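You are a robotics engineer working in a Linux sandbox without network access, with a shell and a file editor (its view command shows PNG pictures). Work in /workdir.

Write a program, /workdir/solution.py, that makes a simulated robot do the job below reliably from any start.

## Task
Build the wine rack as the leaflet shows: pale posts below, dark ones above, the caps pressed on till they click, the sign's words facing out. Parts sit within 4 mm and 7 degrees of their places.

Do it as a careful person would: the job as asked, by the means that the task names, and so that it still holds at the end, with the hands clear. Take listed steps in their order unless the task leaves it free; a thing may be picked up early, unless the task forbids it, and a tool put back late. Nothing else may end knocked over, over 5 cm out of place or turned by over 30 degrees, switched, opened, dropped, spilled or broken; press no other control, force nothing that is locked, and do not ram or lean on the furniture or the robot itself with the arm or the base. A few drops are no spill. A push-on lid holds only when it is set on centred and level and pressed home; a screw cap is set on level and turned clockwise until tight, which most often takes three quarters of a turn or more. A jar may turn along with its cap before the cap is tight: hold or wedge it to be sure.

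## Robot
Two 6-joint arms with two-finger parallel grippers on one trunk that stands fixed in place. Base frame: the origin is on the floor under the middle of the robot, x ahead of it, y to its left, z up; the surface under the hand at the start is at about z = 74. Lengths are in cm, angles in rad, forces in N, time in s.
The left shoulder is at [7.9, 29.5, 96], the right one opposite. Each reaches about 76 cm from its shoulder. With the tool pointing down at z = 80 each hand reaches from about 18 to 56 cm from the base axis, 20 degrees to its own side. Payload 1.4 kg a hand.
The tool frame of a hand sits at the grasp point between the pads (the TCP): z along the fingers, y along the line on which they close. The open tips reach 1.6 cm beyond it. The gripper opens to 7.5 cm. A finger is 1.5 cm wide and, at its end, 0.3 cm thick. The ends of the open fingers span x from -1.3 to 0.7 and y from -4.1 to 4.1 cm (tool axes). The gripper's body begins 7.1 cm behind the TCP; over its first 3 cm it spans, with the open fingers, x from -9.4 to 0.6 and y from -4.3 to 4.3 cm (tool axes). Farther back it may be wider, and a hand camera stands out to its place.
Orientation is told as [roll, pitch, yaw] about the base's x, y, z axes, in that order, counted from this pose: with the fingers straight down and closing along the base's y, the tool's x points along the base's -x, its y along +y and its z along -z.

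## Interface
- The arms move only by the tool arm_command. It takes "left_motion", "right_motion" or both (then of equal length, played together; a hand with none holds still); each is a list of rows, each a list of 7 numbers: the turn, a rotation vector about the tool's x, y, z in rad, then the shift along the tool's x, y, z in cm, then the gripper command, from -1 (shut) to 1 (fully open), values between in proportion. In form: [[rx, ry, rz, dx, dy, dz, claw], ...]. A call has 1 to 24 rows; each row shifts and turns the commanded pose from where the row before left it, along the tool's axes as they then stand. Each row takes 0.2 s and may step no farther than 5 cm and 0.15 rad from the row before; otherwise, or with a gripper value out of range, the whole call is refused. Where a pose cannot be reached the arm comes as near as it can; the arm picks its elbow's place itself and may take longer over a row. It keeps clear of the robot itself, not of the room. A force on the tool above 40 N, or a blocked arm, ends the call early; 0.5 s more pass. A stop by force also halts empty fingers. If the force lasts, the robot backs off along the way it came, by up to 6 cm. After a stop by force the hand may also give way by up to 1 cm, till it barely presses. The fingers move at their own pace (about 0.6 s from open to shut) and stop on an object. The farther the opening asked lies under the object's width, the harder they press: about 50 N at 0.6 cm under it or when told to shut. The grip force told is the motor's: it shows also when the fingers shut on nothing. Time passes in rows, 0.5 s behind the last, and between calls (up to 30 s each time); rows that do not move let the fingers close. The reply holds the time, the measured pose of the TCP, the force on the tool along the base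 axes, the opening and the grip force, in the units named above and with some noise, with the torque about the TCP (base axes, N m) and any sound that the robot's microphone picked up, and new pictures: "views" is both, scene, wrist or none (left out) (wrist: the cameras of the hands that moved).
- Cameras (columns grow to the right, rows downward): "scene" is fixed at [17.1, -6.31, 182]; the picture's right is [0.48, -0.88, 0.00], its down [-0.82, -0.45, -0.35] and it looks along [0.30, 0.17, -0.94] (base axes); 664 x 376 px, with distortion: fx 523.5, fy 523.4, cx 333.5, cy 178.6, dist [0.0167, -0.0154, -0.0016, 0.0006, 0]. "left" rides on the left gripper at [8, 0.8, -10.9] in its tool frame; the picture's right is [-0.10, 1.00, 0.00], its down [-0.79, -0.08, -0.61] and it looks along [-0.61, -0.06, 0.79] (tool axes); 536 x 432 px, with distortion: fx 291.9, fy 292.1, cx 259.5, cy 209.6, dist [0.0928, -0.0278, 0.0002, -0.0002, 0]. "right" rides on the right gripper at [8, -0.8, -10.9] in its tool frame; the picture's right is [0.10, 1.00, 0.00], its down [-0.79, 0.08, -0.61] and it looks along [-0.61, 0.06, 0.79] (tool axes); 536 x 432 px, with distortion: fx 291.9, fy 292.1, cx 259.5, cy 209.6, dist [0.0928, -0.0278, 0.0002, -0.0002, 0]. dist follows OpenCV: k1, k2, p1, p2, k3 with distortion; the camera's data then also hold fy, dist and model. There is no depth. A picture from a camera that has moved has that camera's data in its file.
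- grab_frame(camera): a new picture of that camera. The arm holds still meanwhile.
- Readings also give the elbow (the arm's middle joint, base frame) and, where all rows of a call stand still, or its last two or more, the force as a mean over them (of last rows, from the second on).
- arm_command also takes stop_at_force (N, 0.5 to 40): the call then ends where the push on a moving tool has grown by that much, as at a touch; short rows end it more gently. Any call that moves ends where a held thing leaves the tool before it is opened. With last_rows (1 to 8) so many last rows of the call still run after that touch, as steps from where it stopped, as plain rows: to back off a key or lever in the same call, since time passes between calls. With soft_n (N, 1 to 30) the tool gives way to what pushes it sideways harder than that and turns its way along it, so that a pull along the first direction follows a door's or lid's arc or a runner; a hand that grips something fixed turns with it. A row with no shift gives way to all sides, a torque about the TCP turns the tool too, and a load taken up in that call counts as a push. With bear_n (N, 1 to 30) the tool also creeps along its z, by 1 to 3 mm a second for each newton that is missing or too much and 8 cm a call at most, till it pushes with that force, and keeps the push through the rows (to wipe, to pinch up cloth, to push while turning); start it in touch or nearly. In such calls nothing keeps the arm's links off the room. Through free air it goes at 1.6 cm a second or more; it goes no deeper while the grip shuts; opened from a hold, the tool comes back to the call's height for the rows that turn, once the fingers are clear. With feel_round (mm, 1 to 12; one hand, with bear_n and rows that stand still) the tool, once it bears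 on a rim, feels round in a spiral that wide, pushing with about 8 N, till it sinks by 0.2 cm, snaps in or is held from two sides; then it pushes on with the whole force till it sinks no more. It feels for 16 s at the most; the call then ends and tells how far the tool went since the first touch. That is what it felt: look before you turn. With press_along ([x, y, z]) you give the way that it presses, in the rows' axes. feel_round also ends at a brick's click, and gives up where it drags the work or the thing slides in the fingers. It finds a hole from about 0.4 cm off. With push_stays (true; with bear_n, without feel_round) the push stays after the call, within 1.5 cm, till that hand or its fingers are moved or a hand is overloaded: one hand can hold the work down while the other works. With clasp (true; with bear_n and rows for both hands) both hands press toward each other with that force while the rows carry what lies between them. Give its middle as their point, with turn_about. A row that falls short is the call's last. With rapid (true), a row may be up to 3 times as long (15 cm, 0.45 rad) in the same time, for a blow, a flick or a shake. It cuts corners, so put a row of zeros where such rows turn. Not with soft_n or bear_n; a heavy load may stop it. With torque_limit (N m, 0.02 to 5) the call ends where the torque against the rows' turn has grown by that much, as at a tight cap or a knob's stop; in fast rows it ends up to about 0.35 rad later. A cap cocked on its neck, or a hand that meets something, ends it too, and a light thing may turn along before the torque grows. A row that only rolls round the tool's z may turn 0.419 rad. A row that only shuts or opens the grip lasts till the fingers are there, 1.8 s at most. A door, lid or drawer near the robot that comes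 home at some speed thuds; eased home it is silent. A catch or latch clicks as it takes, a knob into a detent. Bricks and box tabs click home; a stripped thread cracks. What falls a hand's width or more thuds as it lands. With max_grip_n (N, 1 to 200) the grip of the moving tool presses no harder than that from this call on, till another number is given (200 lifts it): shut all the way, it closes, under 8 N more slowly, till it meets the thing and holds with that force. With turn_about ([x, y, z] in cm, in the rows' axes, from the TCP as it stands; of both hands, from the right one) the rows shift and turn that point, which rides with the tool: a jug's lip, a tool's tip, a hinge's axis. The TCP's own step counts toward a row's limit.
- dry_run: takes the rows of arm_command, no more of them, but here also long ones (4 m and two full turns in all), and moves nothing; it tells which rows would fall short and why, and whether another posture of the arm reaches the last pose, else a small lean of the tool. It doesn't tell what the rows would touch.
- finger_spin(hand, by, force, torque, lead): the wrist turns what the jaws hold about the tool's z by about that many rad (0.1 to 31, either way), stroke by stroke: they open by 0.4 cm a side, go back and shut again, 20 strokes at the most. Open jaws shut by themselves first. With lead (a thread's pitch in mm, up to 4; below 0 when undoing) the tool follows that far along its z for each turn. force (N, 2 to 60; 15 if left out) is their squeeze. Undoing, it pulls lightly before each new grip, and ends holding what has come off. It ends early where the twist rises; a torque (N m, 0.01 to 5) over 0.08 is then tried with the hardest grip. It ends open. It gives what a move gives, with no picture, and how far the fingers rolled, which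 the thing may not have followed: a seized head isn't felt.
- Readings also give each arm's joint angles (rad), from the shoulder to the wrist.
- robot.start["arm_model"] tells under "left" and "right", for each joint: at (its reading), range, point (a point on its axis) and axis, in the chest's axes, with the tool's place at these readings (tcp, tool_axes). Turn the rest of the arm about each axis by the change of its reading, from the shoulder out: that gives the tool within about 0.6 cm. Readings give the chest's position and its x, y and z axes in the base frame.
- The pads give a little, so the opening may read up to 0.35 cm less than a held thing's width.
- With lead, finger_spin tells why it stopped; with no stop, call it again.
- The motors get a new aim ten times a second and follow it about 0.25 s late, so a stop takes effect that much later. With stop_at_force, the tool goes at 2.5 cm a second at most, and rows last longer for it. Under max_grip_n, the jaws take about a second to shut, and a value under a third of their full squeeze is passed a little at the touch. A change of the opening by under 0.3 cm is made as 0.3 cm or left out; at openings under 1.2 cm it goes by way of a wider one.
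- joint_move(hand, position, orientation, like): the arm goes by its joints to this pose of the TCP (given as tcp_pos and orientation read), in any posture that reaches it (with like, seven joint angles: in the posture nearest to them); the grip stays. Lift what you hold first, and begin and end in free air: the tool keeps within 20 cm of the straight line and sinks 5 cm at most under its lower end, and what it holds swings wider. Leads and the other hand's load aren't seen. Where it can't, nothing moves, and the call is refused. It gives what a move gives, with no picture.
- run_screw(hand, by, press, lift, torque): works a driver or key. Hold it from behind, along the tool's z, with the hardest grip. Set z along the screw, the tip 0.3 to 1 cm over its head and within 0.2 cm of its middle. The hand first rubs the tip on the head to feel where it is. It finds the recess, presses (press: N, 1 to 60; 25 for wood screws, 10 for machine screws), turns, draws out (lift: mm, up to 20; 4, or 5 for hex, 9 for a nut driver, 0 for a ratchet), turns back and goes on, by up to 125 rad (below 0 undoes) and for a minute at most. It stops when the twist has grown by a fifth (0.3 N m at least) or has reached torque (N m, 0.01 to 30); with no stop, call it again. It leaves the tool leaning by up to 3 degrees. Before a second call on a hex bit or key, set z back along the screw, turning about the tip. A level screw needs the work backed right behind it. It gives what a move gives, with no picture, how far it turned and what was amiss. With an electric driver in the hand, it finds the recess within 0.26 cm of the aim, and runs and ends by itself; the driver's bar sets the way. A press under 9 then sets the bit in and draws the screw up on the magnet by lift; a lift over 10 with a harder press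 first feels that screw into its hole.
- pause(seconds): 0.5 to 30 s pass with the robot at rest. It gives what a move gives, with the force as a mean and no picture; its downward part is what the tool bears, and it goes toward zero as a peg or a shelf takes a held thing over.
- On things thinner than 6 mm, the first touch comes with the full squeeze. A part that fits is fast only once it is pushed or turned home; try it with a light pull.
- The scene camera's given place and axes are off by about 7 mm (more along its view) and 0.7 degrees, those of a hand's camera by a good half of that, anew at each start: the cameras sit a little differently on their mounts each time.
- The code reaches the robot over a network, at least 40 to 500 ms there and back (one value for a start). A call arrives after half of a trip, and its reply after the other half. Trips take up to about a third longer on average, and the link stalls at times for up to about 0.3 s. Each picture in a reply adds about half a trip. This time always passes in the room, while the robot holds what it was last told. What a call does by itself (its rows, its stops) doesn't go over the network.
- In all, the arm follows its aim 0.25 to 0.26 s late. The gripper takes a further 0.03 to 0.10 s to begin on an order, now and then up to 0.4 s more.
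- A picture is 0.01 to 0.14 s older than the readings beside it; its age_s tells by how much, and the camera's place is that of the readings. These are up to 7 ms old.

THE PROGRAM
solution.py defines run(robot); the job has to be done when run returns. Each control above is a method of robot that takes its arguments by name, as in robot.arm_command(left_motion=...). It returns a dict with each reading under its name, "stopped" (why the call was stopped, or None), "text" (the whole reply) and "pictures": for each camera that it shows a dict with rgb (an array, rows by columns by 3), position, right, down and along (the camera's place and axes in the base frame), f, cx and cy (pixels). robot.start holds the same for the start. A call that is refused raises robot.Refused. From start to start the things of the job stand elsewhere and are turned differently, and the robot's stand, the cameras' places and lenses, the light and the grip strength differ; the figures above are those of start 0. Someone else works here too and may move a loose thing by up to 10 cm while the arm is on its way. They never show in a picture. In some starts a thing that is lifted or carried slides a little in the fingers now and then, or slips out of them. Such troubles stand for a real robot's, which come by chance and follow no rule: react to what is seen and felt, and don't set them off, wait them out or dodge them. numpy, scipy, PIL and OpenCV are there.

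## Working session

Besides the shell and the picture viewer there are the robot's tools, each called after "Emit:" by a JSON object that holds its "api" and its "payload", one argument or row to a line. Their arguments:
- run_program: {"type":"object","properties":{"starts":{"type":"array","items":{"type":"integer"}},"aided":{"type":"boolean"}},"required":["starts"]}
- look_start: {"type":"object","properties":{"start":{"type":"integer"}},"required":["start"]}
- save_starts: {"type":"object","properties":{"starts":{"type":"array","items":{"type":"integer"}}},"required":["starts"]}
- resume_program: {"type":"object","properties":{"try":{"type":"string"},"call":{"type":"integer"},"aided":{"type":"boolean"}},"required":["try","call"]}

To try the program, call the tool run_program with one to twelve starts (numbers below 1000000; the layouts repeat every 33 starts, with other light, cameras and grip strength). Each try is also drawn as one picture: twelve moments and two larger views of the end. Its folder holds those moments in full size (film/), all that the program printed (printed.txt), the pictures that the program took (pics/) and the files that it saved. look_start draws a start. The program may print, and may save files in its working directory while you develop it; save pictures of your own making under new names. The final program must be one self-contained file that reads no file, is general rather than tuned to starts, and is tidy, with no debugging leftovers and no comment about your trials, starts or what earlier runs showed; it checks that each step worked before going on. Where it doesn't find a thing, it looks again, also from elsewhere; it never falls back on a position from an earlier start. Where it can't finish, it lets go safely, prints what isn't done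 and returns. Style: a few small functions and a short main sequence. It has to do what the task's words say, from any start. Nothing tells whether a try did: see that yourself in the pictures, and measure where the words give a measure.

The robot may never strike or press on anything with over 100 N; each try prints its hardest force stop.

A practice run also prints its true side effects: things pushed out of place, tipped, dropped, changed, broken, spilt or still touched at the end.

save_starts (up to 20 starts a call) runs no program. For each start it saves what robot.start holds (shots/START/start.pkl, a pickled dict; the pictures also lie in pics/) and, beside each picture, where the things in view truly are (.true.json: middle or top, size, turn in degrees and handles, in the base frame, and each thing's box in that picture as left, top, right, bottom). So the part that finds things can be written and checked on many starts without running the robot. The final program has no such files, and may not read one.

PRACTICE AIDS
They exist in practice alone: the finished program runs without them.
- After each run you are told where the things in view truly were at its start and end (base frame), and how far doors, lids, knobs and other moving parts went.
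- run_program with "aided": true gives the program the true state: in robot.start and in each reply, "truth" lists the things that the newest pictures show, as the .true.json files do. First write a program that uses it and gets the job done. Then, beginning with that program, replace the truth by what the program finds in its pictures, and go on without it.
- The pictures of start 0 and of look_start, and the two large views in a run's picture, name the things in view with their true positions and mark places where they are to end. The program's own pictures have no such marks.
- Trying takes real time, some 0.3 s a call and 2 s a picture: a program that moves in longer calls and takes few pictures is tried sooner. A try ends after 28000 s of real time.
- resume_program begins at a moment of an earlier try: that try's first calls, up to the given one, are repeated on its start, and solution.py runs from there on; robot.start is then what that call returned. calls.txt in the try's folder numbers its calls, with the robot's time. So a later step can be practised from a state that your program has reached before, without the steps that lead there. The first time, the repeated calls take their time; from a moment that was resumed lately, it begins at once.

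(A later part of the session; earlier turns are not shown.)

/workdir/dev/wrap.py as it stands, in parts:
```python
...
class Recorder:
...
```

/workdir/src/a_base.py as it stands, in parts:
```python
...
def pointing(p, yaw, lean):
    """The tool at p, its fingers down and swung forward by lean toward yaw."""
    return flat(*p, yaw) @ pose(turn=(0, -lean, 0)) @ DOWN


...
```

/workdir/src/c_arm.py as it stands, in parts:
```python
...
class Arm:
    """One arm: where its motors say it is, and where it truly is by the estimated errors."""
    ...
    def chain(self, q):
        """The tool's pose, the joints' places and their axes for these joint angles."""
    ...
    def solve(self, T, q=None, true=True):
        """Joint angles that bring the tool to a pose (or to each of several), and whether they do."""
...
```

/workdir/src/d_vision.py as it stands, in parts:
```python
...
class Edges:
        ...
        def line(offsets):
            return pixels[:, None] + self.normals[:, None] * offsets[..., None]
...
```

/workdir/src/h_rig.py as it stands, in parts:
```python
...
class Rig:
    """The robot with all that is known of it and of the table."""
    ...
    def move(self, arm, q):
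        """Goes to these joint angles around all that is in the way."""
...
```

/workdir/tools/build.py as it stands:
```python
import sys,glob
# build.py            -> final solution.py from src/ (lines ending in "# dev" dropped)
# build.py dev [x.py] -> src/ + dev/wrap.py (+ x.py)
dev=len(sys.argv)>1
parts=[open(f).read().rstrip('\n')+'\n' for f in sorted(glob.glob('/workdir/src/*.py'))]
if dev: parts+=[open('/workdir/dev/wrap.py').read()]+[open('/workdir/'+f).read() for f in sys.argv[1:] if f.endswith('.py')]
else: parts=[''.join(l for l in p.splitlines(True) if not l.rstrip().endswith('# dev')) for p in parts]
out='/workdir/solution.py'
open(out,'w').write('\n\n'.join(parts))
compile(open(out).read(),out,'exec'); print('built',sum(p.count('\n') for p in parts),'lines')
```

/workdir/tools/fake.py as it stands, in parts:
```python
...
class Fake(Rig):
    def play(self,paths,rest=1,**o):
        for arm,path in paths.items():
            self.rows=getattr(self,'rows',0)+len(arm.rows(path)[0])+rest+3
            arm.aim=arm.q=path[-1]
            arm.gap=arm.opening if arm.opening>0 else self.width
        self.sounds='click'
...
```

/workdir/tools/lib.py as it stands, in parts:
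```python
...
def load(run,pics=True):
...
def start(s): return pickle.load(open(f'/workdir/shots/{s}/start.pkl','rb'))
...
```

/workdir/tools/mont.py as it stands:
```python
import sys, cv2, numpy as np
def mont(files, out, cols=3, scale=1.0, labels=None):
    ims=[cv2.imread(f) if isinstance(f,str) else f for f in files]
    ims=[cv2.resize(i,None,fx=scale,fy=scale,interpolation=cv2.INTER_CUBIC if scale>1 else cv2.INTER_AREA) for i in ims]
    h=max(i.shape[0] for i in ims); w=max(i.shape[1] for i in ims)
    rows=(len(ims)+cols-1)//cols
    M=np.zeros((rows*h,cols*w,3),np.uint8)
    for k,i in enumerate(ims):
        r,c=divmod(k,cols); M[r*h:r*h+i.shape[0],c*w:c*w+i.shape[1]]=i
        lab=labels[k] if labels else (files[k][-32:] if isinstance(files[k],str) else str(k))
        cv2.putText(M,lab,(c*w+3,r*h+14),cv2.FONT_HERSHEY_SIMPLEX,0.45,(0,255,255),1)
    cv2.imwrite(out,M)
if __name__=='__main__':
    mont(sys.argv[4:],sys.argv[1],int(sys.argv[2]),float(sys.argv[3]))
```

View /workdir/start0/pics/000_scene.png

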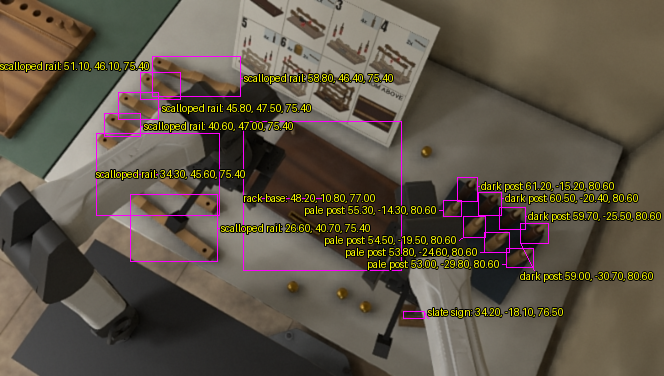

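```bash
cd /workdir && ls runs/011_start10 | grep -v '^my[0-9]' | head -50; cat runs/011_start10/mylog.txt | cut -c1-220 | tail -60; cat tools/lib.py; cat tools/zoom.py; cat tools/lag.py
```

```text
calls.txt
est.pkl
film
film.png
fit022_left.jpg
fit034_left.jpg
fit034_right.jpg
fit037_left.jpg
fit037_right.jpg
fit041_left.jpg
fit041_right.jpg
fit047_left.jpg
fit047_right.jpg
fit050_left.jpg
fit050_right.jpg
fit054_left.jpg
fit054_right.jpg
fit057_left.jpg
fit057_right.jpg
fit064_left.jpg
fit064_right.jpg
fit067_left.jpg
fit067_right.jpg
fit070_left.jpg
fit070_right.jpg
fit075_left.jpg
fit075_right.jpg
fit081_left.jpg
fit081_right.jpg
fit084_left.jpg
fit084_right.jpg
log.pkl
mylog.txt
pics
printed.txt
solution.py
[26 64s]   glide l [-0.09 -0.29 -0.13] miss [-0.13  0.06 -0.35] [ 0.07  0.1   0.56 -0.47 -0.07  0.14] [ 1.  -1.   1.  -1.  -1.   0.7]
[27 66s]   glide l [-0.24  0.11 -0.27] miss [ 0.24  0.22 -0.12] [-0.22 -0.14  0.51 -0.13  0.24 -0.1 ] [-1. -1. -1.  1.  1. -1.]
[28 68s]   glide l [-0.19 -0.29 -0.04] miss [-0.03 -0.31  0.53] [ 0.1   0.06 -1.18  0.55 -0.02  0.16] [ 1.   1.  -1.   1.  -1.   0.8]
[29 69s]   glide l [0.5  0.11 0.32] miss [ 0.07  0.01 -0.13] [-0.04 -0.17  0.68 -0.66  0.04 -0.17] [-1.  -1.   1.  -1.   0.4 -1. ]
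[30 70s] gripped sign 0.51 [ 0.04  0.08  0.1  -0.   -0.    0.  ]
[31 72s]   glide l [-1.65  0.01 -3.09] miss [-0.11  0.27 -0.57] [-0.02  0.15  0.79 -0.18 -0.15 -0.  ] [-1.  -1.  -1.   1.  -0.6 -0.4]
[31 72s] move left 2 [30.85 10.97 82.15]
[32 76s] viewpoint right [45. 35.] 36.00 [ True  True]
[32 76s] move right 1 [19.47 -1.45 93.67]
[35 84s]   glide l [0.31 0.55 1.34] miss [ 0.08 -0.18  0.08] [ 0.3   0.25 -0.59  0.45  0.15  0.28] [-1.  1.  1. -1. -1.  1.]
[36 85s]   glide l [ 0.2  -0.07 -0.01] miss [-0.02  0.   -0.  ] [ 0.05 -0.05  0.07 -0.02  0.03 -0.09] [-1. -1.  1. -1. -1. -1.]
[37 86s] line up [[-0.08 -0.01 -0.05] [-0.12 -0.01 -0.01]] share 0.79 grip [-0.04 -0.   -0.12  0.    0.    0.  ]
[38 88s]   glide l [-0.02  0.09 -0.03] miss [-0.24  0.08 -0.1 ] [ 0.25  0.    0.19  0.26  0.23 -0.01] [ 1.  1. -1.  1.  1.  1.]
[39 90s]   glide l [-0.12  0.24 -0.05] miss [ 0.23 -0.17  0.19] [-0.13 -0.05 -0.35 -0.02 -0.34 -0.05] [-1.  0. -1. -1. -1. -0.]
[40 92s]   glide l [ 0.24 -0.23  0.08] miss [ 0.01 -0.   -0.02] [ 0.04  0.06 -0.04  0.01  0.07  0.03] [1.  1.  1.  0.5 1.  0.3]
[41 93s] line up [[ 0.08  0.04  0.  ] [ 0.09  0.04 -0.  ]] share 0.76 grip [-0.03 -0.   -0.14  0.    0.    0.  ]
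[42 95s]   glide l [-0.03 -0.08  0.02] miss [ 0.02 -0.01  0.06] [ 0.01 -0.18  0.1  -0.1   0.02 -0.03] [ 1.  -1.   1.   0.4 -1.   0.4]
[43 97s]   glide l [ 0.04 -0.02  0.05] miss [0.09 0.03 0.01] [-0.13 -0.04  0.06 -0.21  0.02 -0.04] [-0.3  1.  -1.   1.  -0.5  0.2]
[44 98s]   glide l [-0.02 -0.09  0.02] miss [ 0.07 -0.02  0.02] [-0.02 -0.04  0.03 -0.18  0.02 -0.04] [ 1.   1.  -1.   1.  -0.5  0.2]
[45 100s]   glide l [ 0.03 -0.07  0.01] miss [-0.06  0.01 -0.  ] [ 0.08  0.02 -0.05  0.22  0.06  0.02] [ 1.   1.  -1.   1.  -0.5  0.3]
[46 101s]   glide l [-0.01  0.06  0.  ] miss [0.09 0.   0.04] [-0.17 -0.11  0.14 -0.31 -0.14 -0.05] [-1.  -0.8  1.  -1.  -1.  -0.3]
[47 102s] line up [[ 0.06  0.03 -0.03] [ 0.06  0.03  0.01]] share 0.78 grip [-0.02 -0.   -0.14  0.    0.    0.  ]
[48 105s]   glide l [ 0.71 -0.04  1.41] miss [ 0.08 -0.03  0.94] [-0.06 -1.73 -0.63  2.06  0.03  0.42] [ 1.  1.  1. -1.  1.  1.]
[48 105s] down [[ 0.07 -0.04  0.83] [ 0.12 -0.04  0.85]] [-2.5  1.6 10.4]
[50 107s] seated? [[0.15 0.03 0.96] [0.22 0.03 0.98]] share 0.66 grip [ 0.01  0.   -0.16  0.    0.    0.  ]
[51 109s]   glide l [-0.4  -0.01 -0.74] miss [-0.1   0.14 -0.22] [-0.09  0.16  0.47 -0.51  0.07  0.07] [-1.  -1.  -1.   1.  -0.1 -0.2]
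[52 111s]   glide l [-0.12 -0.06  0.15] miss [ 0.    0.08 -0.07] [-0.07  0.15 -0.03  0.07  0.11  0.11] [ 1.  1. -1.  1. -1. -1.]
[53 112s]   glide l [-0.1  -0.   -0.02] miss [-0.   -0.    0.01] [-0.03  0.01 -0.02  0.05 -0.08 -0.02] [ 1. -1.  1. -1. -1. -1.]
[54 114s] line up [[ 0.    0.06 -0.04] [-0.01  0.06 -0.04]] share 0.62 grip [ 0.01  0.   -0.17 -0.    0.    0.  ]
[55 116s]   glide l [0.68 0.02 1.41] miss [ 0.19 -0.01  0.94] [-0.15 -1.69 -0.67  1.98  0.09 -0.03] [ 1.  1.  1. -1.  1.  1.]
[55 116s] down [[ 0.21 -0.02  0.83] [ 0.23 -0.02  0.85]] [-2.2  1.9  8.9]
[57 118s] seated? [[ 0.23 -0.11  1.04] [ 0.22 -0.11  1.05]] share 0.70 grip [-0.08 -0.   -0.21  0.    0.01  0.01]
[58 121s]   glide l [-0.36 -0.   -0.67] miss [-0.08  0.09 -0.11] [-0.04  0.13  0.12  0.02  0.05 -0.  ] [-1.  -1.  -1.   1.  -0.1 -0.2]
[59 122s]   glide l [ 0.1  -0.12  0.17] miss [ 0.15 -0.16  0.14] [ 0.12 -0.13 -0.16 -0.17  0.03 -0.  ] [-0.3  1.   1.  -1.  -1.   0.7]
[60 124s]   glide l [ 0.21 -0.15  0.05] miss [-0.1   0.08 -0.05] [-0.11  0.02  0.11  0.17 -0.19 -0.15] [-1.   1.   1.   1.  -0.7 -0. ]
[61 125s]   glide l [-0.09  0.1  -0.  ] miss [-0.08 -0.02  0.03] [ 0.09 -0.1   0.03  0.13 -0.03  0.08] [ 1.  -0.9 -1.  -1.   1.   1. ]
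[62 127s]   glide l [0.03 0.08 0.02] miss [ 0.06 -0.04 -0.  ] [ 0.    0.02  0.04 -0.27  0.    0.09] [-1.   1.  -1.  -1.   0.6 -0.8]
[63 129s]   glide l [ 0.04 -0.06 -0.02] miss [ 0.09 -0.08  0.05] [ 0.01 -0.09  0.08 -0.33 -0.06 -0.13] [-0.1 -1.  -1.   1.  -0.2 -0.8]
[64 130s] line up [[ 0.07 -0.06  0.01] [ 0.04 -0.06  0.01]] share 0.73 grip [-0.07 -0.   -0.2  -0.    0.01  0.01]
[65 132s]   glide l [ 0.06 -0.05 -0.02] miss [-0.15  0.04 -0.06] [0.16 0.06 0.03 0.27 0.12 0.07] [-1.   0.5  0.8  1.  -1.   1. ]
[66 134s]   glide l [-0.06  0.15 -0.04] miss [ 0.04 -0.02  0.01] [ 0.07 -0.03  0.02 -0.11  0.14  0.03] [-1.  -1.  -1.  -1.  -1.  -0.7]
[67 134s] line up [[ 0.01 -0.06 -0.  ] [-0.01 -0.06  0.  ]] share 0.63 grip [-0.06 -0.   -0.19 -0.    0.01  0.01]
[68 137s]   glide l [0.82 0.02 1.38] miss [ 0.16 -0.12  0.98] [-0.1  -1.66 -0.78  2.   -0.13  0.57] [-1.   1.   1.  -1.  -0.1  1. ]
[68 137s] down [[ 0.14 -0.13  0.87] [ 0.22 -0.13  0.91]] [-1.2  1.2 10.3]
[70 139s] seated? [[ 0.21 -0.21  0.99] [ 0.27 -0.21  1.07]] share 0.68 grip [-0.06 -0.01 -0.16 -0.    0.01  0.01]
[71 141s]   glide l [-0.39 -0.01 -0.71] miss [-0.22  0.23 -0.32] [-0.13  0.32  0.47 -0.26  0.01  0.08] [-1.  -1.  -1.   1.  -0.1 -0.2]
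[72 143s]   glide l [-0.04 -0.01  0.03] miss [-0.03 -0.01 -0.04] [-0.17  0.05  0.16 -0.24 -0.39 -0.  ] [ 1.  1. -1.  1.  1. -1.]
[73 145s]   glide l [-0.01  0.02 -0.04] miss [-0.02  0.1  -0.03] [-0.06 -0.01  0.06  0.1   0.13  0.01] [ 1. -1. -1.  1.  1. -0.]
[74 146s]   glide l [-0.1   0.02  0.02] miss [ 0.   -0.02 -0.04] [ 0.03  0.13 -0.04 -0.06 -0.01  0.04] [ 1.   0.7 -1.  -1.  -1.  -0.1]
[75 147s] line up [[ 0.03  0.08 -0.04] [ 0.05  0.08 -0.06]] share 0.77 grip [-0.04 -0.   -0.18 -0.    0.01  0.01]
[76 150s]   glide l [-0.08 -0.03 -0.  ] miss [-0.03  0.07  0.01] [-0.05 -0.01 -0.09  0.36  0.02 -0.2 ] [ 1.  -1.  -0.3  0.8 -1.  -1. ]
[77 151s]   glide l [-0.05  0.03  0.04] miss [-0.12  0.09 -0.02] [-0.1   0.02 -0.01  0.42 -0.15 -0.08] [ 1.   0.5  1.  -1.  -0.7  1. ]
[78 153s]   glide l [-0.1   0.12  0.02] miss [0.05 0.07 0.02] [ 0.07 -0.06 -0.04  0.11  0.41 -0.09] [ 1.  -1.   0.8 -1.   1.   0.6]
[79 154s]   glide l [-0.05 -0.05  0.05] miss [ 0.18 -0.02 -0.01] [-0.2   0.11 -0.02 -0.39 -0.1  -0.06] [-1.   1.   1.  -1.  -1.   0.7]
[80 156s]   glide l [ 0.02 -0.18 -0.02] miss [-0.03 -0.05 -0.  ] [ 0.11  0.07 -0.09  0.12 -0.01 -0.08] [ 1.  -1.   1.   1.   1.   0.4]
[81 157s] line up [[-0.03 -0.02 -0.03] [-0.05 -0.02 -0.02]] share 0.59 grip [-0.03 -0.   -0.18 -0.    0.01  0.01]
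[82 160s]   glide l [0.76 0.05 1.38] miss [ 0.04 -0.16  0.95] [ 0.18 -1.75 -0.61  1.96  0.02  0.18] [ 1.  1.  1. -1.  1.  1.]
[82 160s] down [[ 0.05 -0.17  0.84] [ 0.05 -0.17  0.87]] [-1.   2.2 10.8]
[84 162s] seated? [[ 0.12 -0.19  0.94] [ 0.13 -0.19  1.01]] share 0.64 grip [ 0.01  0.   -0.16 -0.   -0.    0.01]
[85 164s]   glide l [-0.41 -0.01 -0.75] miss [ 0.02  0.08 -0.08] [-0.17  0.24 -0.09  0.11 -0.02  0.03] [-1.  -1.  -1.   1.  -0.1 -0.2]
import glob,pickle,sys,os,time,json
for _f in sorted(glob.glob('/workdir/src/*.py')): exec(compile(open(_f).read(),_f,'exec'))
def log(*a): print(*a)
sys.path.insert(0,'/workdir/tools')
from mont import mont
np.set_printoptions(precision=2,suppress=True,linewidth=170)
def load(run,pics=True):
    d=f'/workdir/runs/{run}'; L=[]
    with open(d+'/log.pkl','rb') as f:
        while True:
            try: n,name,kw,r=pickle.load(f)
            except EOFError: break
            r['pictures']={c:{**p,'rgb':cv2.imread(d+'/'+p['file'])[...,::-1].copy()} for c,p in r['pics'].items()} if pics else {}
            r.update(n=n,call=name,kw=kw); L.append(r)
    return L
def start(s): return pickle.load(open(f'/workdir/shots/{s}/start.pkl','rb'))
def draw(v,z=1,gain=1.3):
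    im=cv2.resize(np.clip(v.rgb[...,::-1]*gain,0,255).astype(np.uint8),None,fx=z,fy=z,interpolation=cv2.INTER_CUBIC)
    e=getattr(v,'edges',None)
    if e is not None:
        px=e.place()[0]; m=e.misses()[0]
        for q,d,g in zip(px,m,e.good): cv2.circle(im,tuple(np.round((q+.5)*z-.5).astype(int).tolist()),1,(255,0,0) if not g else (0,255,0) if abs(d)<1 else (0,0,255),-1)
    return im
KIND={'rack base':'base','scalloped rail':'rail','pale post':'pale post','dark post':'dark post','slate sign':'sign','brass cap':'cap'}
def truths(L):
    T={}
    for d in L:
        for t in d.get('truth') or []:
            if t['name'] in KIND: T[(t['name'],tuple(np.round(t['centre'][:2])))]=(KIND[t['name']],flat(*t['centre'][:2],t['foot_top_z'][0],np.radians(t['yaw'])))
    return list(T.values())
# zoom.py run n:side:x:y[:r] ...  -> crops of raw picture and overlay
import sys,cv2,numpy as np,glob
sys.path.insert(0,'/workdir/tools')
from mont import mont
run=sys.argv[1]; ims=[]; labs=[]
for a in sys.argv[2:]:
    f=a.split(':'); n=int(f[0]); side={'l':'left','r':'right'}[f[1][0]]
    name=f'/workdir/runs/{run}/my{n:03d}_{side}.png' if f[1].endswith('w') else f'/workdir/runs/{run}/fit{n:03d}_{side}.jpg'
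    im=cv2.imread(name)
    if f[1].endswith('w'): im=np.clip(im*1.3,0,255).astype(np.uint8)
    if len(f)>2:
        x,y=int(f[2]),int(f[3]); r=int(f[4]) if len(f)>4 else 70
        im=cv2.copyMakeBorder(im,r,r,r,r,0)[y:y+2*r,x:x+2*r]; im=cv2.resize(im,(432,432),interpolation=cv2.INTER_CUBIC)
    ims.append(im); labs.append(a)
mont(ims,'/workdir/view/a.png',min(len(ims),3 if len(ims)!=4 else 2),1,labs)
import sys; sys.path.insert(0,'/workdir/tools')
from lib import *
def track(run):
    L=load(run,False); L[0]['pictures']=start(0)['pictures']
    A=[Arm(h,L[0]) for h in ('left','right')]; C=[a.reading.copy() for a in A]; out=[]
    for d in L[1:]:
        for i,a in enumerate(A):
            q0=a.q; rows=d['kw'].get(a.side+'_motion'); cm=[]
            a.read(d)
            for r in rows or []:
                C[i]=C[i]@pose(r[3:6],r[:3]); cm.append(C[i].copy())
            if d['stopped']: C[i]=a.reading.copy()
            qc=a.solve(C[i],a.q,true=False)[0]
            out.append(dict(n=d['n'],t=d['time'],side=a.side,rows=len(rows or []),q0=q0,q=a.q,cmd=qc,gap=a.gap,force=a.force,w=a.weights(a.q),cm=cm))
    return out
if __name__=='__main__':
  runs=sys.argv[1:]; im=np.full((200*len(runs),6*230,3),255,np.uint8)
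  for k,run in enumerate(runs):
    O=[o for o in track(run) if o['n']>20]
    sd=max(('left','right'),key=lambda s:sum(o['rows']>0 for o in O if o['side']==s))
    for j in range(6):
        ox,oy=230*j+115,200*k+100
        cv2.rectangle(im,(ox-113,oy-98),(ox+113,oy+98),(0,0,0)); cv2.line(im,(ox-110,oy),(ox+110,oy),(200,200,200)); cv2.line(im,(ox,oy-95),(ox,oy+95),(200,200,200))
        for g in (-1,-.5,.5,1): cv2.line(im,(ox-110,int(oy-g*60)),(ox+110,int(oy-g*60)),(235,235,235))
        for o in O:
            if o['side']!=sd or norm(o['force'])>7.5: continue
            dq=np.degrees(o['q'][j]-o['q0'][j]); lag=np.degrees(o['cmd'][j]-o['q'][j])
            x=np.sign(dq)*np.sqrt(min(abs(dq),4))*52
            cv2.circle(im,(int(ox+x),int(oy-60*np.clip(lag,-1.6,1.6))),2,(0,0,255) if o['rows']>1 else (255,0,0),-1)
  cv2.imwrite('/workdir/view/a.png',im)
```

```bash
cd /workdir && cat > dev/sysid.py <<'EOF'
def run(robot):
    robot = Recorder(robot)
    rig = Rig(robot)
    L, R = rig.arms
    rig.move(L, L.solve(pointing((40, 18, 98), -0.5, 0.35))[0])
    rig.move(R, R.solve(pointing((32, -22, 98), 0.2, 0.2))[0])
    out = []
    def go(tag, paths, rest=0):
        rig.play({a: [a.aim + np.radians(d) for d in paths] for a in rig.arms}, rest=rest)
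        out.append((tag, rig.reply["time"], [(a.aim.copy(), a.q.copy(), a.force.copy()) for a in rig.arms]))
    s = np.array([1, 1, -1, 1, 1, 1.0])
    for k in range(4): go("creep", [0 * s])
    for sign, n in ((1, 16), (-1, 22), (1, 18)):
        for k in range(n): go("stair", [0.15 * sign * s])
    for k in range(3): go("creep", [0 * s])
    for sign, n in ((-1, 9), (1, 9)):
        for k in range(n): go("half", [0.5 * sign * s])
    for sign, n in ((-1, 5), (1, 5)):
        for k in range(n): go("one", [1.0 * sign * s])
    for sign, n in ((-1, 5), (1, 5)):
        for k in range(n): go("slow", [sign * s * t for t in (0.2, 0.4, 0.6, 0.8, 1.0)])
    for k in range(3): go("creep", [0 * s])
    rng = np.random.default_rng(0)
    for amp, n in ((2.0, 10), (2.0, 20), (1.2, 10)):
        for k in range(5):
            d = rng.normal(0, 1.0, 6)
            go(f"dither{amp}_{n}", [d + s * amp * (1 - i / n) * (-1) ** i for i in range(n + 1)])
    _pickle.dump(out, open("sysid.pkl", "wb"))
EOF
python3 tools/build.py dev dev/sysid.py
```

```text
built 1496 lines
```

Emit:
{"api": "run_program", "payload": {
  "starts": [4,10],
  "aided": true
}}

```text
start 4: the program ran to its end; ended at 143 s after 121 calls; force stops 0; side effects: none; picture: runs/013_start4/film.png
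truly, at the start (base frame, cm): rack base middle [35.3, 12.7, 77.0], turned -90.0 degrees; scalloped rail middle [23.0, 47.6, 75.4], turned -94.0 degrees; scalloped rail middle [29.7, 47.3, 75.4], turned -86.0 degrees; scalloped rail middle [35.6, 46.9, 75.4], turned -87.0 degrees; scalloped rail middle [40.9, 46.9, 75.4], turned -90.0 degrees; scalloped rail middle [47.7, 47.7, 75.4], turned -89.0 degrees; scalloped rail middle [54.8, 46.2, 75.4], turned -93.0 degrees; dark post middle [48.1, -14.8, 80.6], turned -79.0 degrees; dark post middle [49.1, -19.9, 80.6], turned -79.0 degrees; dark post middle [50.1, -25.0, 80.6], turned -79.0 degrees; dark post middle [51.1, -30.1, 80.6], turned -79.0 degrees; pale post middle [42.2, -15.9, 80.6], turned -79.0 degrees; pale post middle [43.2, -21.0, 80.6], turned -79.0 degrees; pale post middle [44.2, -26.1, 80.6], turned -79.0 degrees; pale post middle [45.2, -31.2, 80.6], turned -79.0 degrees; slate sign middle [23.2, -13.3, 76.5], turned -72.0 degrees
truly, at the end (base frame, cm): rack base middle [35.3, 12.7, 77.0], turned -90.0 degrees; scalloped rail middle [23.0, 47.6, 75.4], turned -94.0 degrees; scalloped rail middle [29.7, 47.3, 75.4], turned -86.0 degrees; scalloped rail middle [35.6, 46.9, 75.4], turned -87.0 degrees; scalloped rail middle [40.9, 46.9, 75.4], turned -90.0 degrees; scalloped rail middle [47.7, 47.7, 75.4], turned -89.0 degrees; scalloped rail middle [54.8, 46.2, 75.4], turned -93.0 degrees; dark post middle [48.1, -14.8, 80.6], turned -79.0 degrees; dark post middle [49.1, -19.9, 80.6], turned -79.0 degrees; dark post middle [50.1, -25.0, 80.6], turned -79.0 degrees; dark post middle [51.1, -30.1, 80.6], turned -79.0 degrees; pale post middle [42.2, -15.9, 80.6], turned -79.0 degrees; pale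 post middle [43.2, -21.0, 80.6], turned -79.0 degrees; pale post middle [44.2, -26.1, 80.6], turned -79.0 degrees; pale post middle [45.2, -31.2, 80.6], turned -79.0 degrees; slate sign middle [23.2, -13.3, 76.5], turned -72.0 degrees

start 10: the program ran to its end; ended at 170 s after 121 calls; force stops 0; side effects: none; picture: runs/013_start10/film.png
truly, at the start (base frame, cm): rack base middle [39.3, 9.0, 77.0], turned -90.0 degrees; scalloped rail middle [24.7, 30.5, 75.4], turned -88.0 degrees; scalloped rail middle [29.7, 42.7, 75.4], turned -89.0 degrees; scalloped rail middle [36.0, 42.7, 75.4], turned -93.0 degrees; scalloped rail middle [40.8, 42.5, 75.4], turned -90.0 degrees; scalloped rail middle [45.3, 44.2, 75.4], turned -87.0 degrees; scalloped rail middle [53.6, 44.5, 75.4], turned -89.0 degrees; dark post middle [48.4, -17.9, 80.6], turned -90.0 degrees; dark post middle [48.4, -23.1, 80.6], turned -90.0 degrees; dark post middle [48.4, -28.3, 80.6], turned -90.0 degrees; dark post middle [48.4, -33.5, 80.6], turned -90.0 degrees; pale post middle [42.4, -17.9, 80.6], turned -90.0 degrees; pale post middle [42.4, -23.1, 80.6], turned -90.0 degrees; pale post middle [42.4, -28.3, 80.6], turned -90.0 degrees; pale post middle [42.4, -33.5, 80.6], turned -90.0 degrees; slate sign middle [27.1, -28.1, 76.5], turned -73.0 degrees
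truly, at the end (base frame, cm): rack base middle [39.3, 9.0, 77.0], turned -90.0 degrees; scalloped rail middle [24.7, 30.5, 75.4], turned -88.0 degrees; scalloped rail middle [29.7, 42.7, 75.4], turned -89.0 degrees; scalloped rail middle [36.0, 42.7, 75.4], turned -93.0 degrees; scalloped rail middle [40.8, 42.5, 75.4], turned -90.0 degrees; scalloped rail middle [45.3, 44.2, 75.4], turned -87.0 degrees; scalloped rail middle [53.6, 44.5, 75.4], turned -89.0 degrees; dark post middle [48.4, -17.9, 80.6], turned -90.0 degrees; dark post middle [48.4, -23.1, 80.6], turned -90.0 degrees; dark post middle [48.4, -28.3, 80.6], turned -90.0 degrees; dark post middle [48.4, -33.5, 80.6], turned -90.0 degrees; pale post middle [42.4, -17.9, 80.6], turned -90.0 degrees; pale post middle [42.4, -23.1, 80.6], turned -90.0 degrees; pale post middle [42.4, -28.3, 80.6], turned -90.0 degrees; pale post middle [42.4, -33.5, 80.6], turned -90.0 degrees; slate sign middle [27.1, -28.1, 76.5], turned -73.0 degrees
```

```bash
cd /workdir && cat > tools/sid.py <<'EOF'
import pickle,sys,numpy as np,cv2
runs=sys.argv[1:]
H=190;W=1500
for k,run in enumerate(runs):
  out=pickle.load(open(f'/workdir/runs/{run}/sysid.pkl','rb'))
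  im=np.full((H*6,W,3),255,np.uint8)
  for j in range(6):
    oy=H*j+H//2
    for g in (-1.5,-1,-.5,0,.5,1,1.5): cv2.line(im,(0,int(oy-g*60)),(W,int(oy-g*60)),(180,180,180) if g==0 else (230,230,230))
    for a,col in ((0,(0,0,255)),(1,(255,0,0))):
      pts=[(10+int(i*(W-20)/len(out)),int(oy-60*np.degrees(o[2][a][0][j]-o[2][a][1][j]))) for i,o in enumerate(out)]
      cv2.polylines(im,[np.array(pts)],False,col,1,cv2.LINE_AA)
      for p in pts: cv2.circle(im,p,2,col,-1)
    cv2.putText(im,f'j{j}',(2,H*j+14),0,.5,(0,0,0))
  last=None
  for i,o in enumerate(out):
    if o[0]!=last:
      x=10+int((i-.5)*(W-20)/len(out)); cv2.line(im,(x,0),(x,H*6),(0,150,0)); cv2.putText(im,o[0][-6:],(x+2,26),0,.4,(0,100,0)); last=o[0]
  cv2.imwrite(f'/workdir/view/{"ab"[k]}.png',im)
EOF
python3 tools/sid.py 013_start4 013_start10
```

```text
(no output)
```

View /workdir/view/a.png

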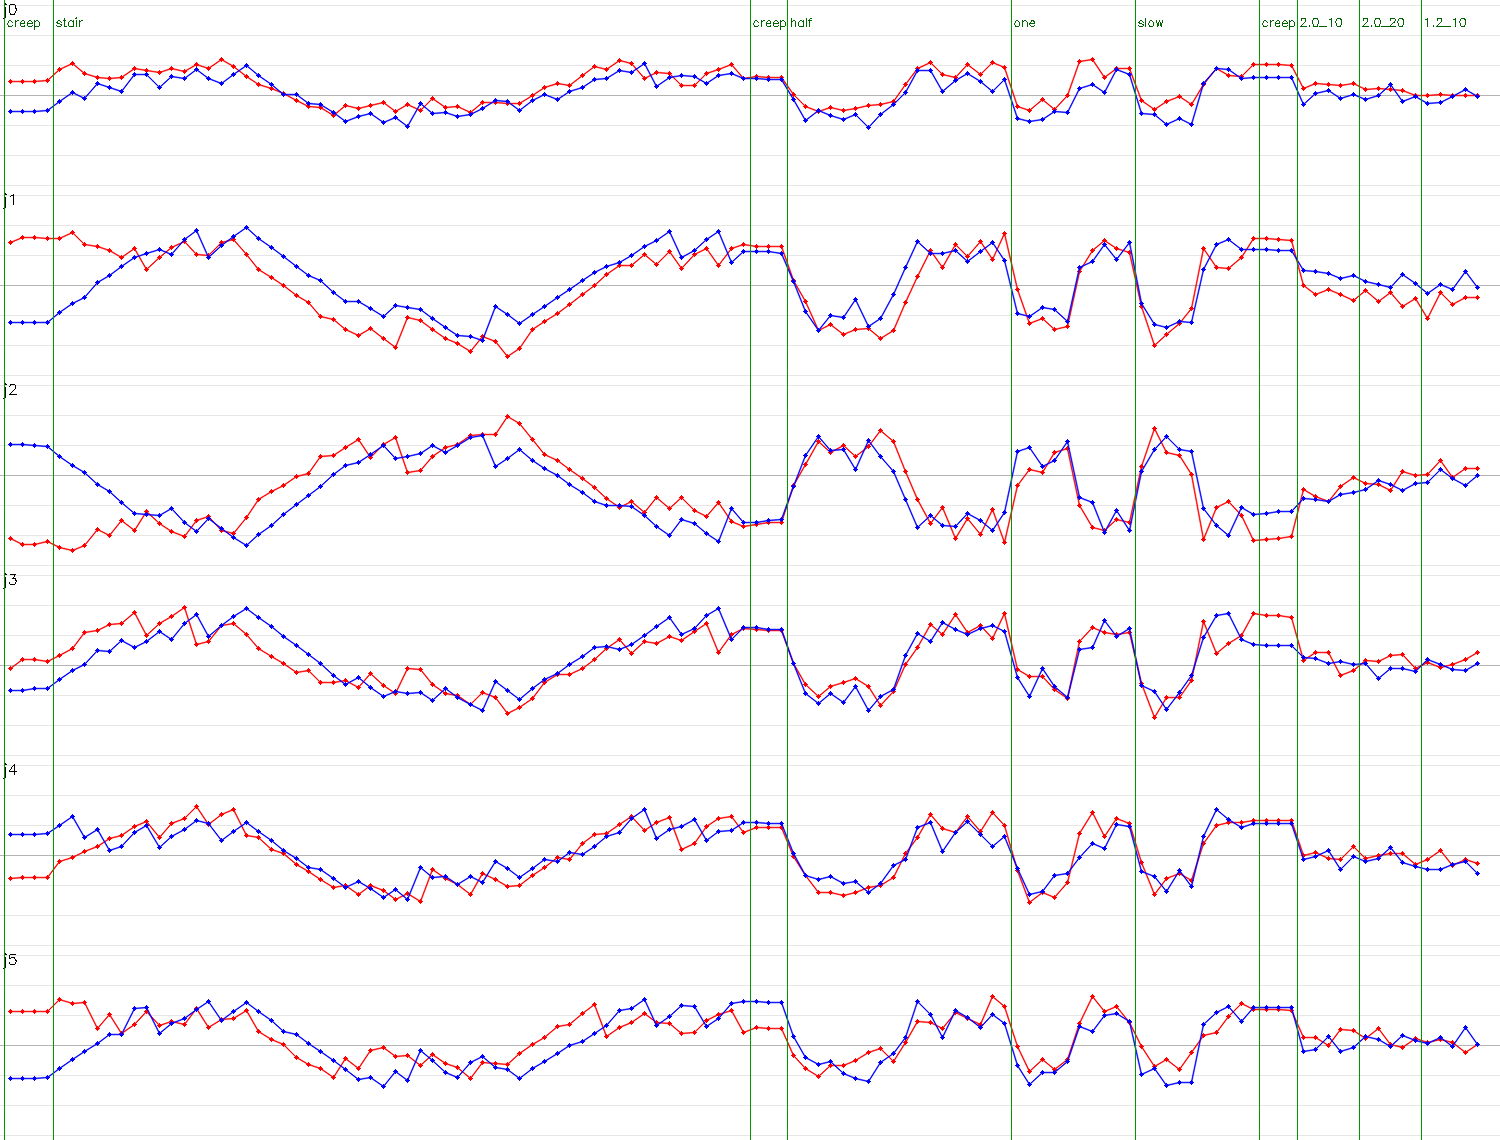

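View /workdir/view/b.png

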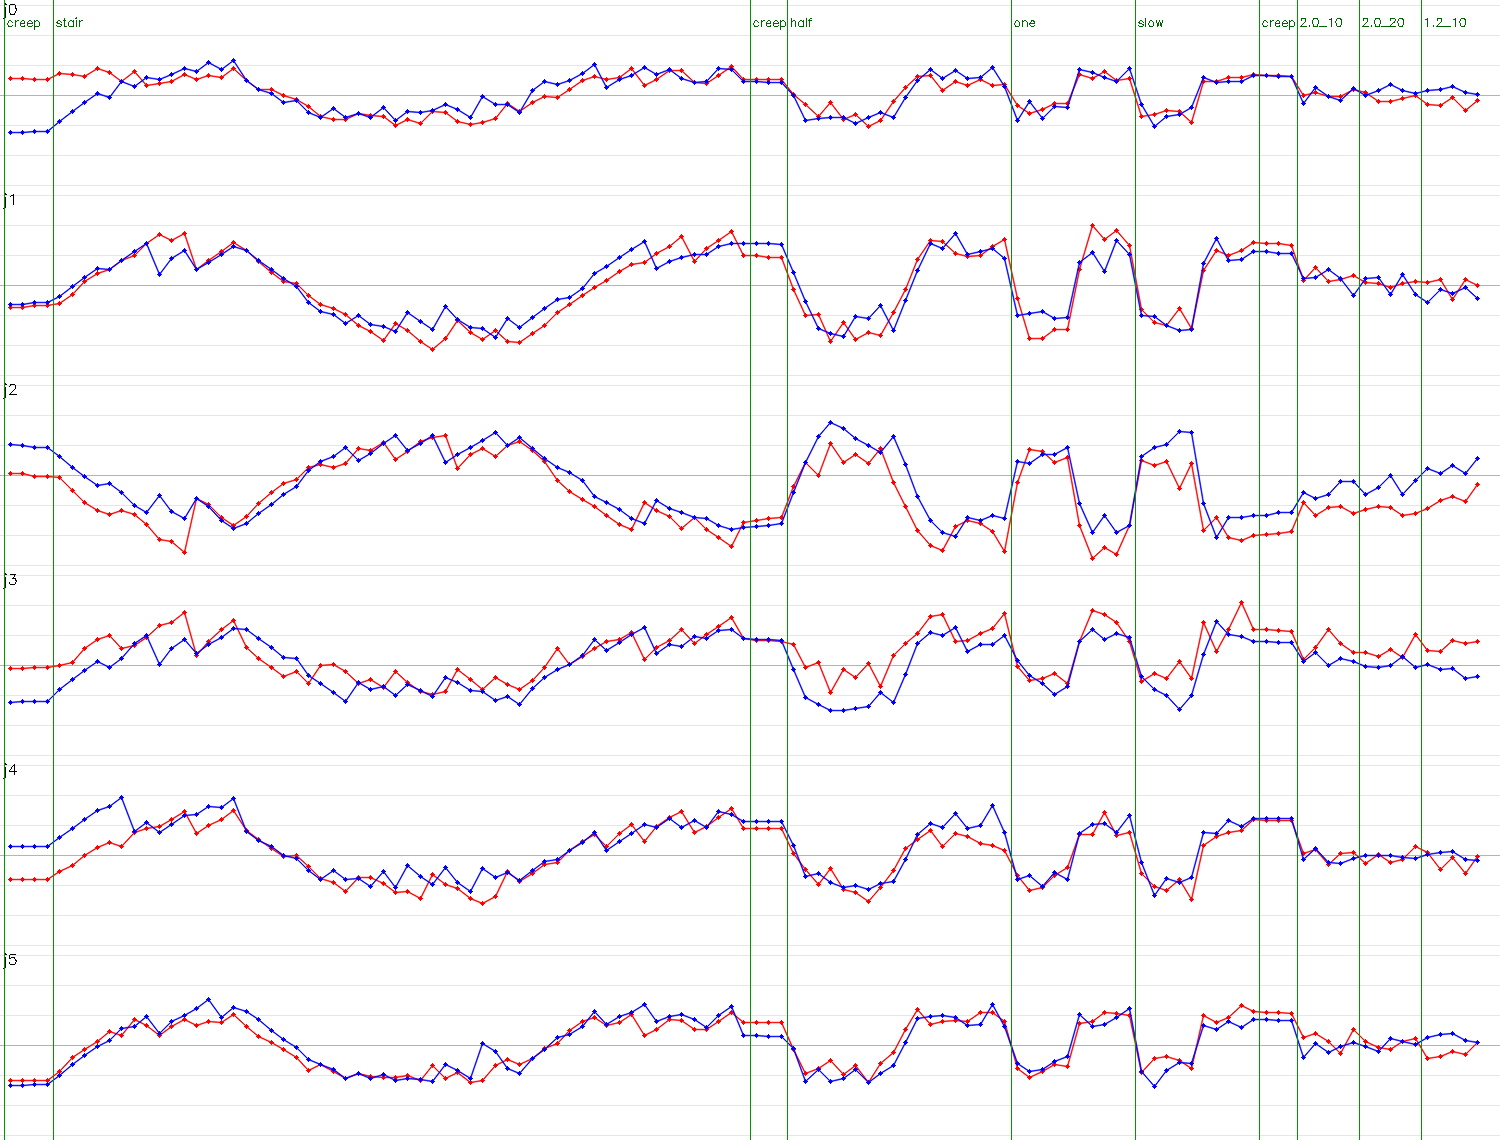

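```bash
cd /workdir && cat > tools/sid2.py <<'EOF'
import sys; sys.path.insert(0,'/workdir/tools')
from lib import *
for run in sys.argv[1:]:
  out=pickle.load(open(f'/workdir/runs/{run}/sysid.pkl','rb')); S=start(int(run.split('start')[1]))
  for a in (0,1):
    arm=Arm(('left','right')[a],S)
    cmd=np.degrees([o[2][a][0] for o in out]); q=np.degrees([o[2][a][1] for o in out]); lag=cmd-q; tags=np.array([o[0] for o in out])
    s=np.array([1,1,-1,1,1,1.]); d=np.sign(np.diff(cmd[:,0],prepend=cmd[0,0]))
    idx=[i for i in range(len(out)) if tags[i] in('half','one','slow') and d[i]==d[i-1] and (tags[i]!='half' or d[i]==d[i-3])]
    A=np.c_[np.ones(len(idx)),d[idx]]; c=np.linalg.lstsq(A,lag[idx],rcond=None)[0]; res=lag[idx]-A@c
    T,pl,ax=arm.chain(np.radians(q[-1])); J=np.cross(ax,T[:3,3]-pl)*np.pi/180*10
    print(run,a,'bias',c[0],'band',c[1]*s,'sd',res.std(0),'mm',(res@J).std(0))
    if a==0: print(np.corrcoef((res*d[idx,None]*s).T))
    for t in ('dither2.0_10','dither2.0_20','dither1.2_10'):
      l=lag[tags==t]; print('   ',t,l.mean(0),l.std(0,ddof=1),'mm',(l@J).std(0,ddof=1))
    if a==0 and run==sys.argv[1]: print((np.diff(q,axis=0)*s)[17:42].T)
EOF
python3 tools/sid2.py 013_start4 013_start10
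```

```text
013_start4 0 bias [ 0.13 -0.09 -0.2   0.07 -0.01  0.13] band [0.29 0.64 0.59 0.5  0.54 0.4 ] sd [0.09 0.16 0.22 0.19 0.13 0.15] mm [0.46 0.44 0.39]
[[ 1.    0.16  0.09 -0.06  0.8   0.34]
 [ 0.16  1.    0.92  0.76 -0.06  0.26]
 [ 0.09  0.92  1.    0.85 -0.19  0.11]
 [-0.06  0.76  0.85  1.   -0.25  0.17]
 [ 0.8  -0.06 -0.19 -0.25  1.    0.44]
 [ 0.34  0.26  0.11  0.17  0.44  1.  ]]
    dither2.0_10 [ 0.17 -0.13 -0.26  0.04  0.01  0.15] [0.03 0.1  0.15 0.17 0.09 0.11] mm [0.32 0.37 0.54]
    dither2.0_20 [ 0.07 -0.21 -0.1   0.08 -0.03  0.09] [0.04 0.1  0.12 0.1  0.07 0.12] mm [0.53 0.41 0.44]
    dither1.2_10 [-0.   -0.28  0.08  0.06 -0.08  0.01] [0.01 0.17 0.11 0.1  0.1  0.08] mm [0.67 0.43 1.43]
[[ 0.27  0.32 -0.03 -0.07 -0.07 -0.03 -0.05 -0.15 -0.01 -0.33 -0.09 -0.2  -0.21 -0.   -0.26 -0.04 -0.36  0.   -0.15 -0.06 -0.31 -0.16 -0.13 -0.15  0.01]
 [ 0.1   0.41  0.09 -0.01 -0.02  0.01 -0.03  0.09 -0.11  0.02 -0.05 -0.26  0.01  0.   -0.66 -0.1   0.02  0.   -0.08 -0.01 -0.4  -0.07  0.09 -0.28 -0.16]
 [ 0.11  0.41  0.16 -0.02 -0.06  0.01 -0.1   0.13 -0.14 -0.   -0.02 -0.45  0.06 -0.02 -0.73 -0.11  0.07 -0.   -0.09 -0.01 -0.12 -0.15  0.14 -0.26 -0.12]
 [ 0.12  0.33  0.09 -0.01 -0.04 -0.   -0.18  0.04 -0.15 -0.18 -0.03 -0.39  0.06 -0.02 -0.56 -0.13  0.1   0.   -0.12 -0.   -0.34 -0.07  0.11 -0.24 -0.01]
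 [ 0.06  0.57 -0.11  0.05 -0.08  0.02 -0.03 -0.03 -0.02 -0.18  0.   -0.3  -0.07 -0.   -0.25 -0.01 -0.69  0.   -0.05  0.02 -0.49 -0.05 -0.03 -0.18 -0.01]
 [ 0.14  0.02  0.19 -0.02 -0.07  0.08 -0.04 -0.08 -0.   -0.47  0.03 -0.45 -0.2  -0.   -0.17  0.02 -0.34  0.   -0.08  0.05 -0.42 -0.15 -0.12 -0.34  0.01]]
013_start4 1 bias [-0.06  0.03 -0.2   0.06 -0.03 -0.01] band [0.32 0.54 0.57 0.52 0.42 0.45] sd [0.11 0.14 0.17 0.17 0.17 0.16] mm [0.47 0.35 0.39]
    dither2.0_10 [-0.02  0.19 -0.37  0.07 -0.06 -0.04] [0.09 0.05 0.06 0.05 0.11 0.1 ] mm [0.26 0.42 0.2 ]
    dither2.0_20 [-0.01  0.05 -0.18 -0.09 -0.07  0.09] [0.11 0.08 0.07 0.09 0.12 0.07] mm [0.26 0.16 0.25]
    dither1.2_10 [-0.05 -0.   -0.06 -0.01 -0.21  0.09] [0.09 0.14 0.1  0.08 0.08 0.13] mm [0.54 0.47 0.65]
013_start10 0 bias [-0.02 -0.03 -0.4   0.23 -0.08  0.06] band [0.27 0.7  0.63 0.4  0.42 0.41] sd [0.11 0.16 0.21 0.2  0.17 0.11] mm [0.46 0.4  0.44]
[[ 1.    0.11  0.07 -0.    0.86  0.58]
 [ 0.11  1.    0.89  0.63  0.14  0.26]
 [ 0.07  0.89  1.    0.86  0.06  0.23]
 [-0.    0.63  0.86  1.   -0.02  0.18]
 [ 0.86  0.14  0.06 -0.02  1.    0.49]
 [ 0.58  0.26  0.23  0.18  0.49  1.  ]]
    dither2.0_10 [ 0.02  0.14 -0.57  0.31  0.01  0.1 ] [0.05 0.1  0.09 0.19 0.1  0.15] mm [0.76 0.5  0.32]
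    dither2.0_20 [-0.05  0.02 -0.59  0.25 -0.04  0.02] [0.07 0.04 0.07 0.16 0.12 0.08] mm [0.62 0.59 0.29]
    dither1.2_10 [-0.15 -0.01 -0.39  0.33 -0.11 -0.13] [0.08 0.14 0.14 0.09 0.15 0.1 ] mm [1.02 0.3  0.87]
013_start10 1 bias [-0.02 -0.03 -0.14 -0.03  0.03 -0.01] band [0.31 0.58 0.68 0.5  0.49 0.42] sd [0.1  0.15 0.16 0.15 0.11 0.13] mm [0.4  0.36 0.44]
    dither2.0_10 [-0.    0.08 -0.25  0.08 -0.06 -0.06] [0.12 0.16 0.13 0.08 0.1  0.11] mm [0.59 0.41 0.53]
    dither2.0_20 [ 0.07  0.01 -0.19  0.   -0.02  0.01] [0.07 0.16 0.14 0.08 0.03 0.08] mm [0.66 0.16 0.31]
    dither1.2_10 [ 0.07 -0.16  0.12 -0.11 -0.01  0.12] [0.05 0.11 0.1  0.1  0.07 0.06] mm [0.55 0.23 0.41]
```

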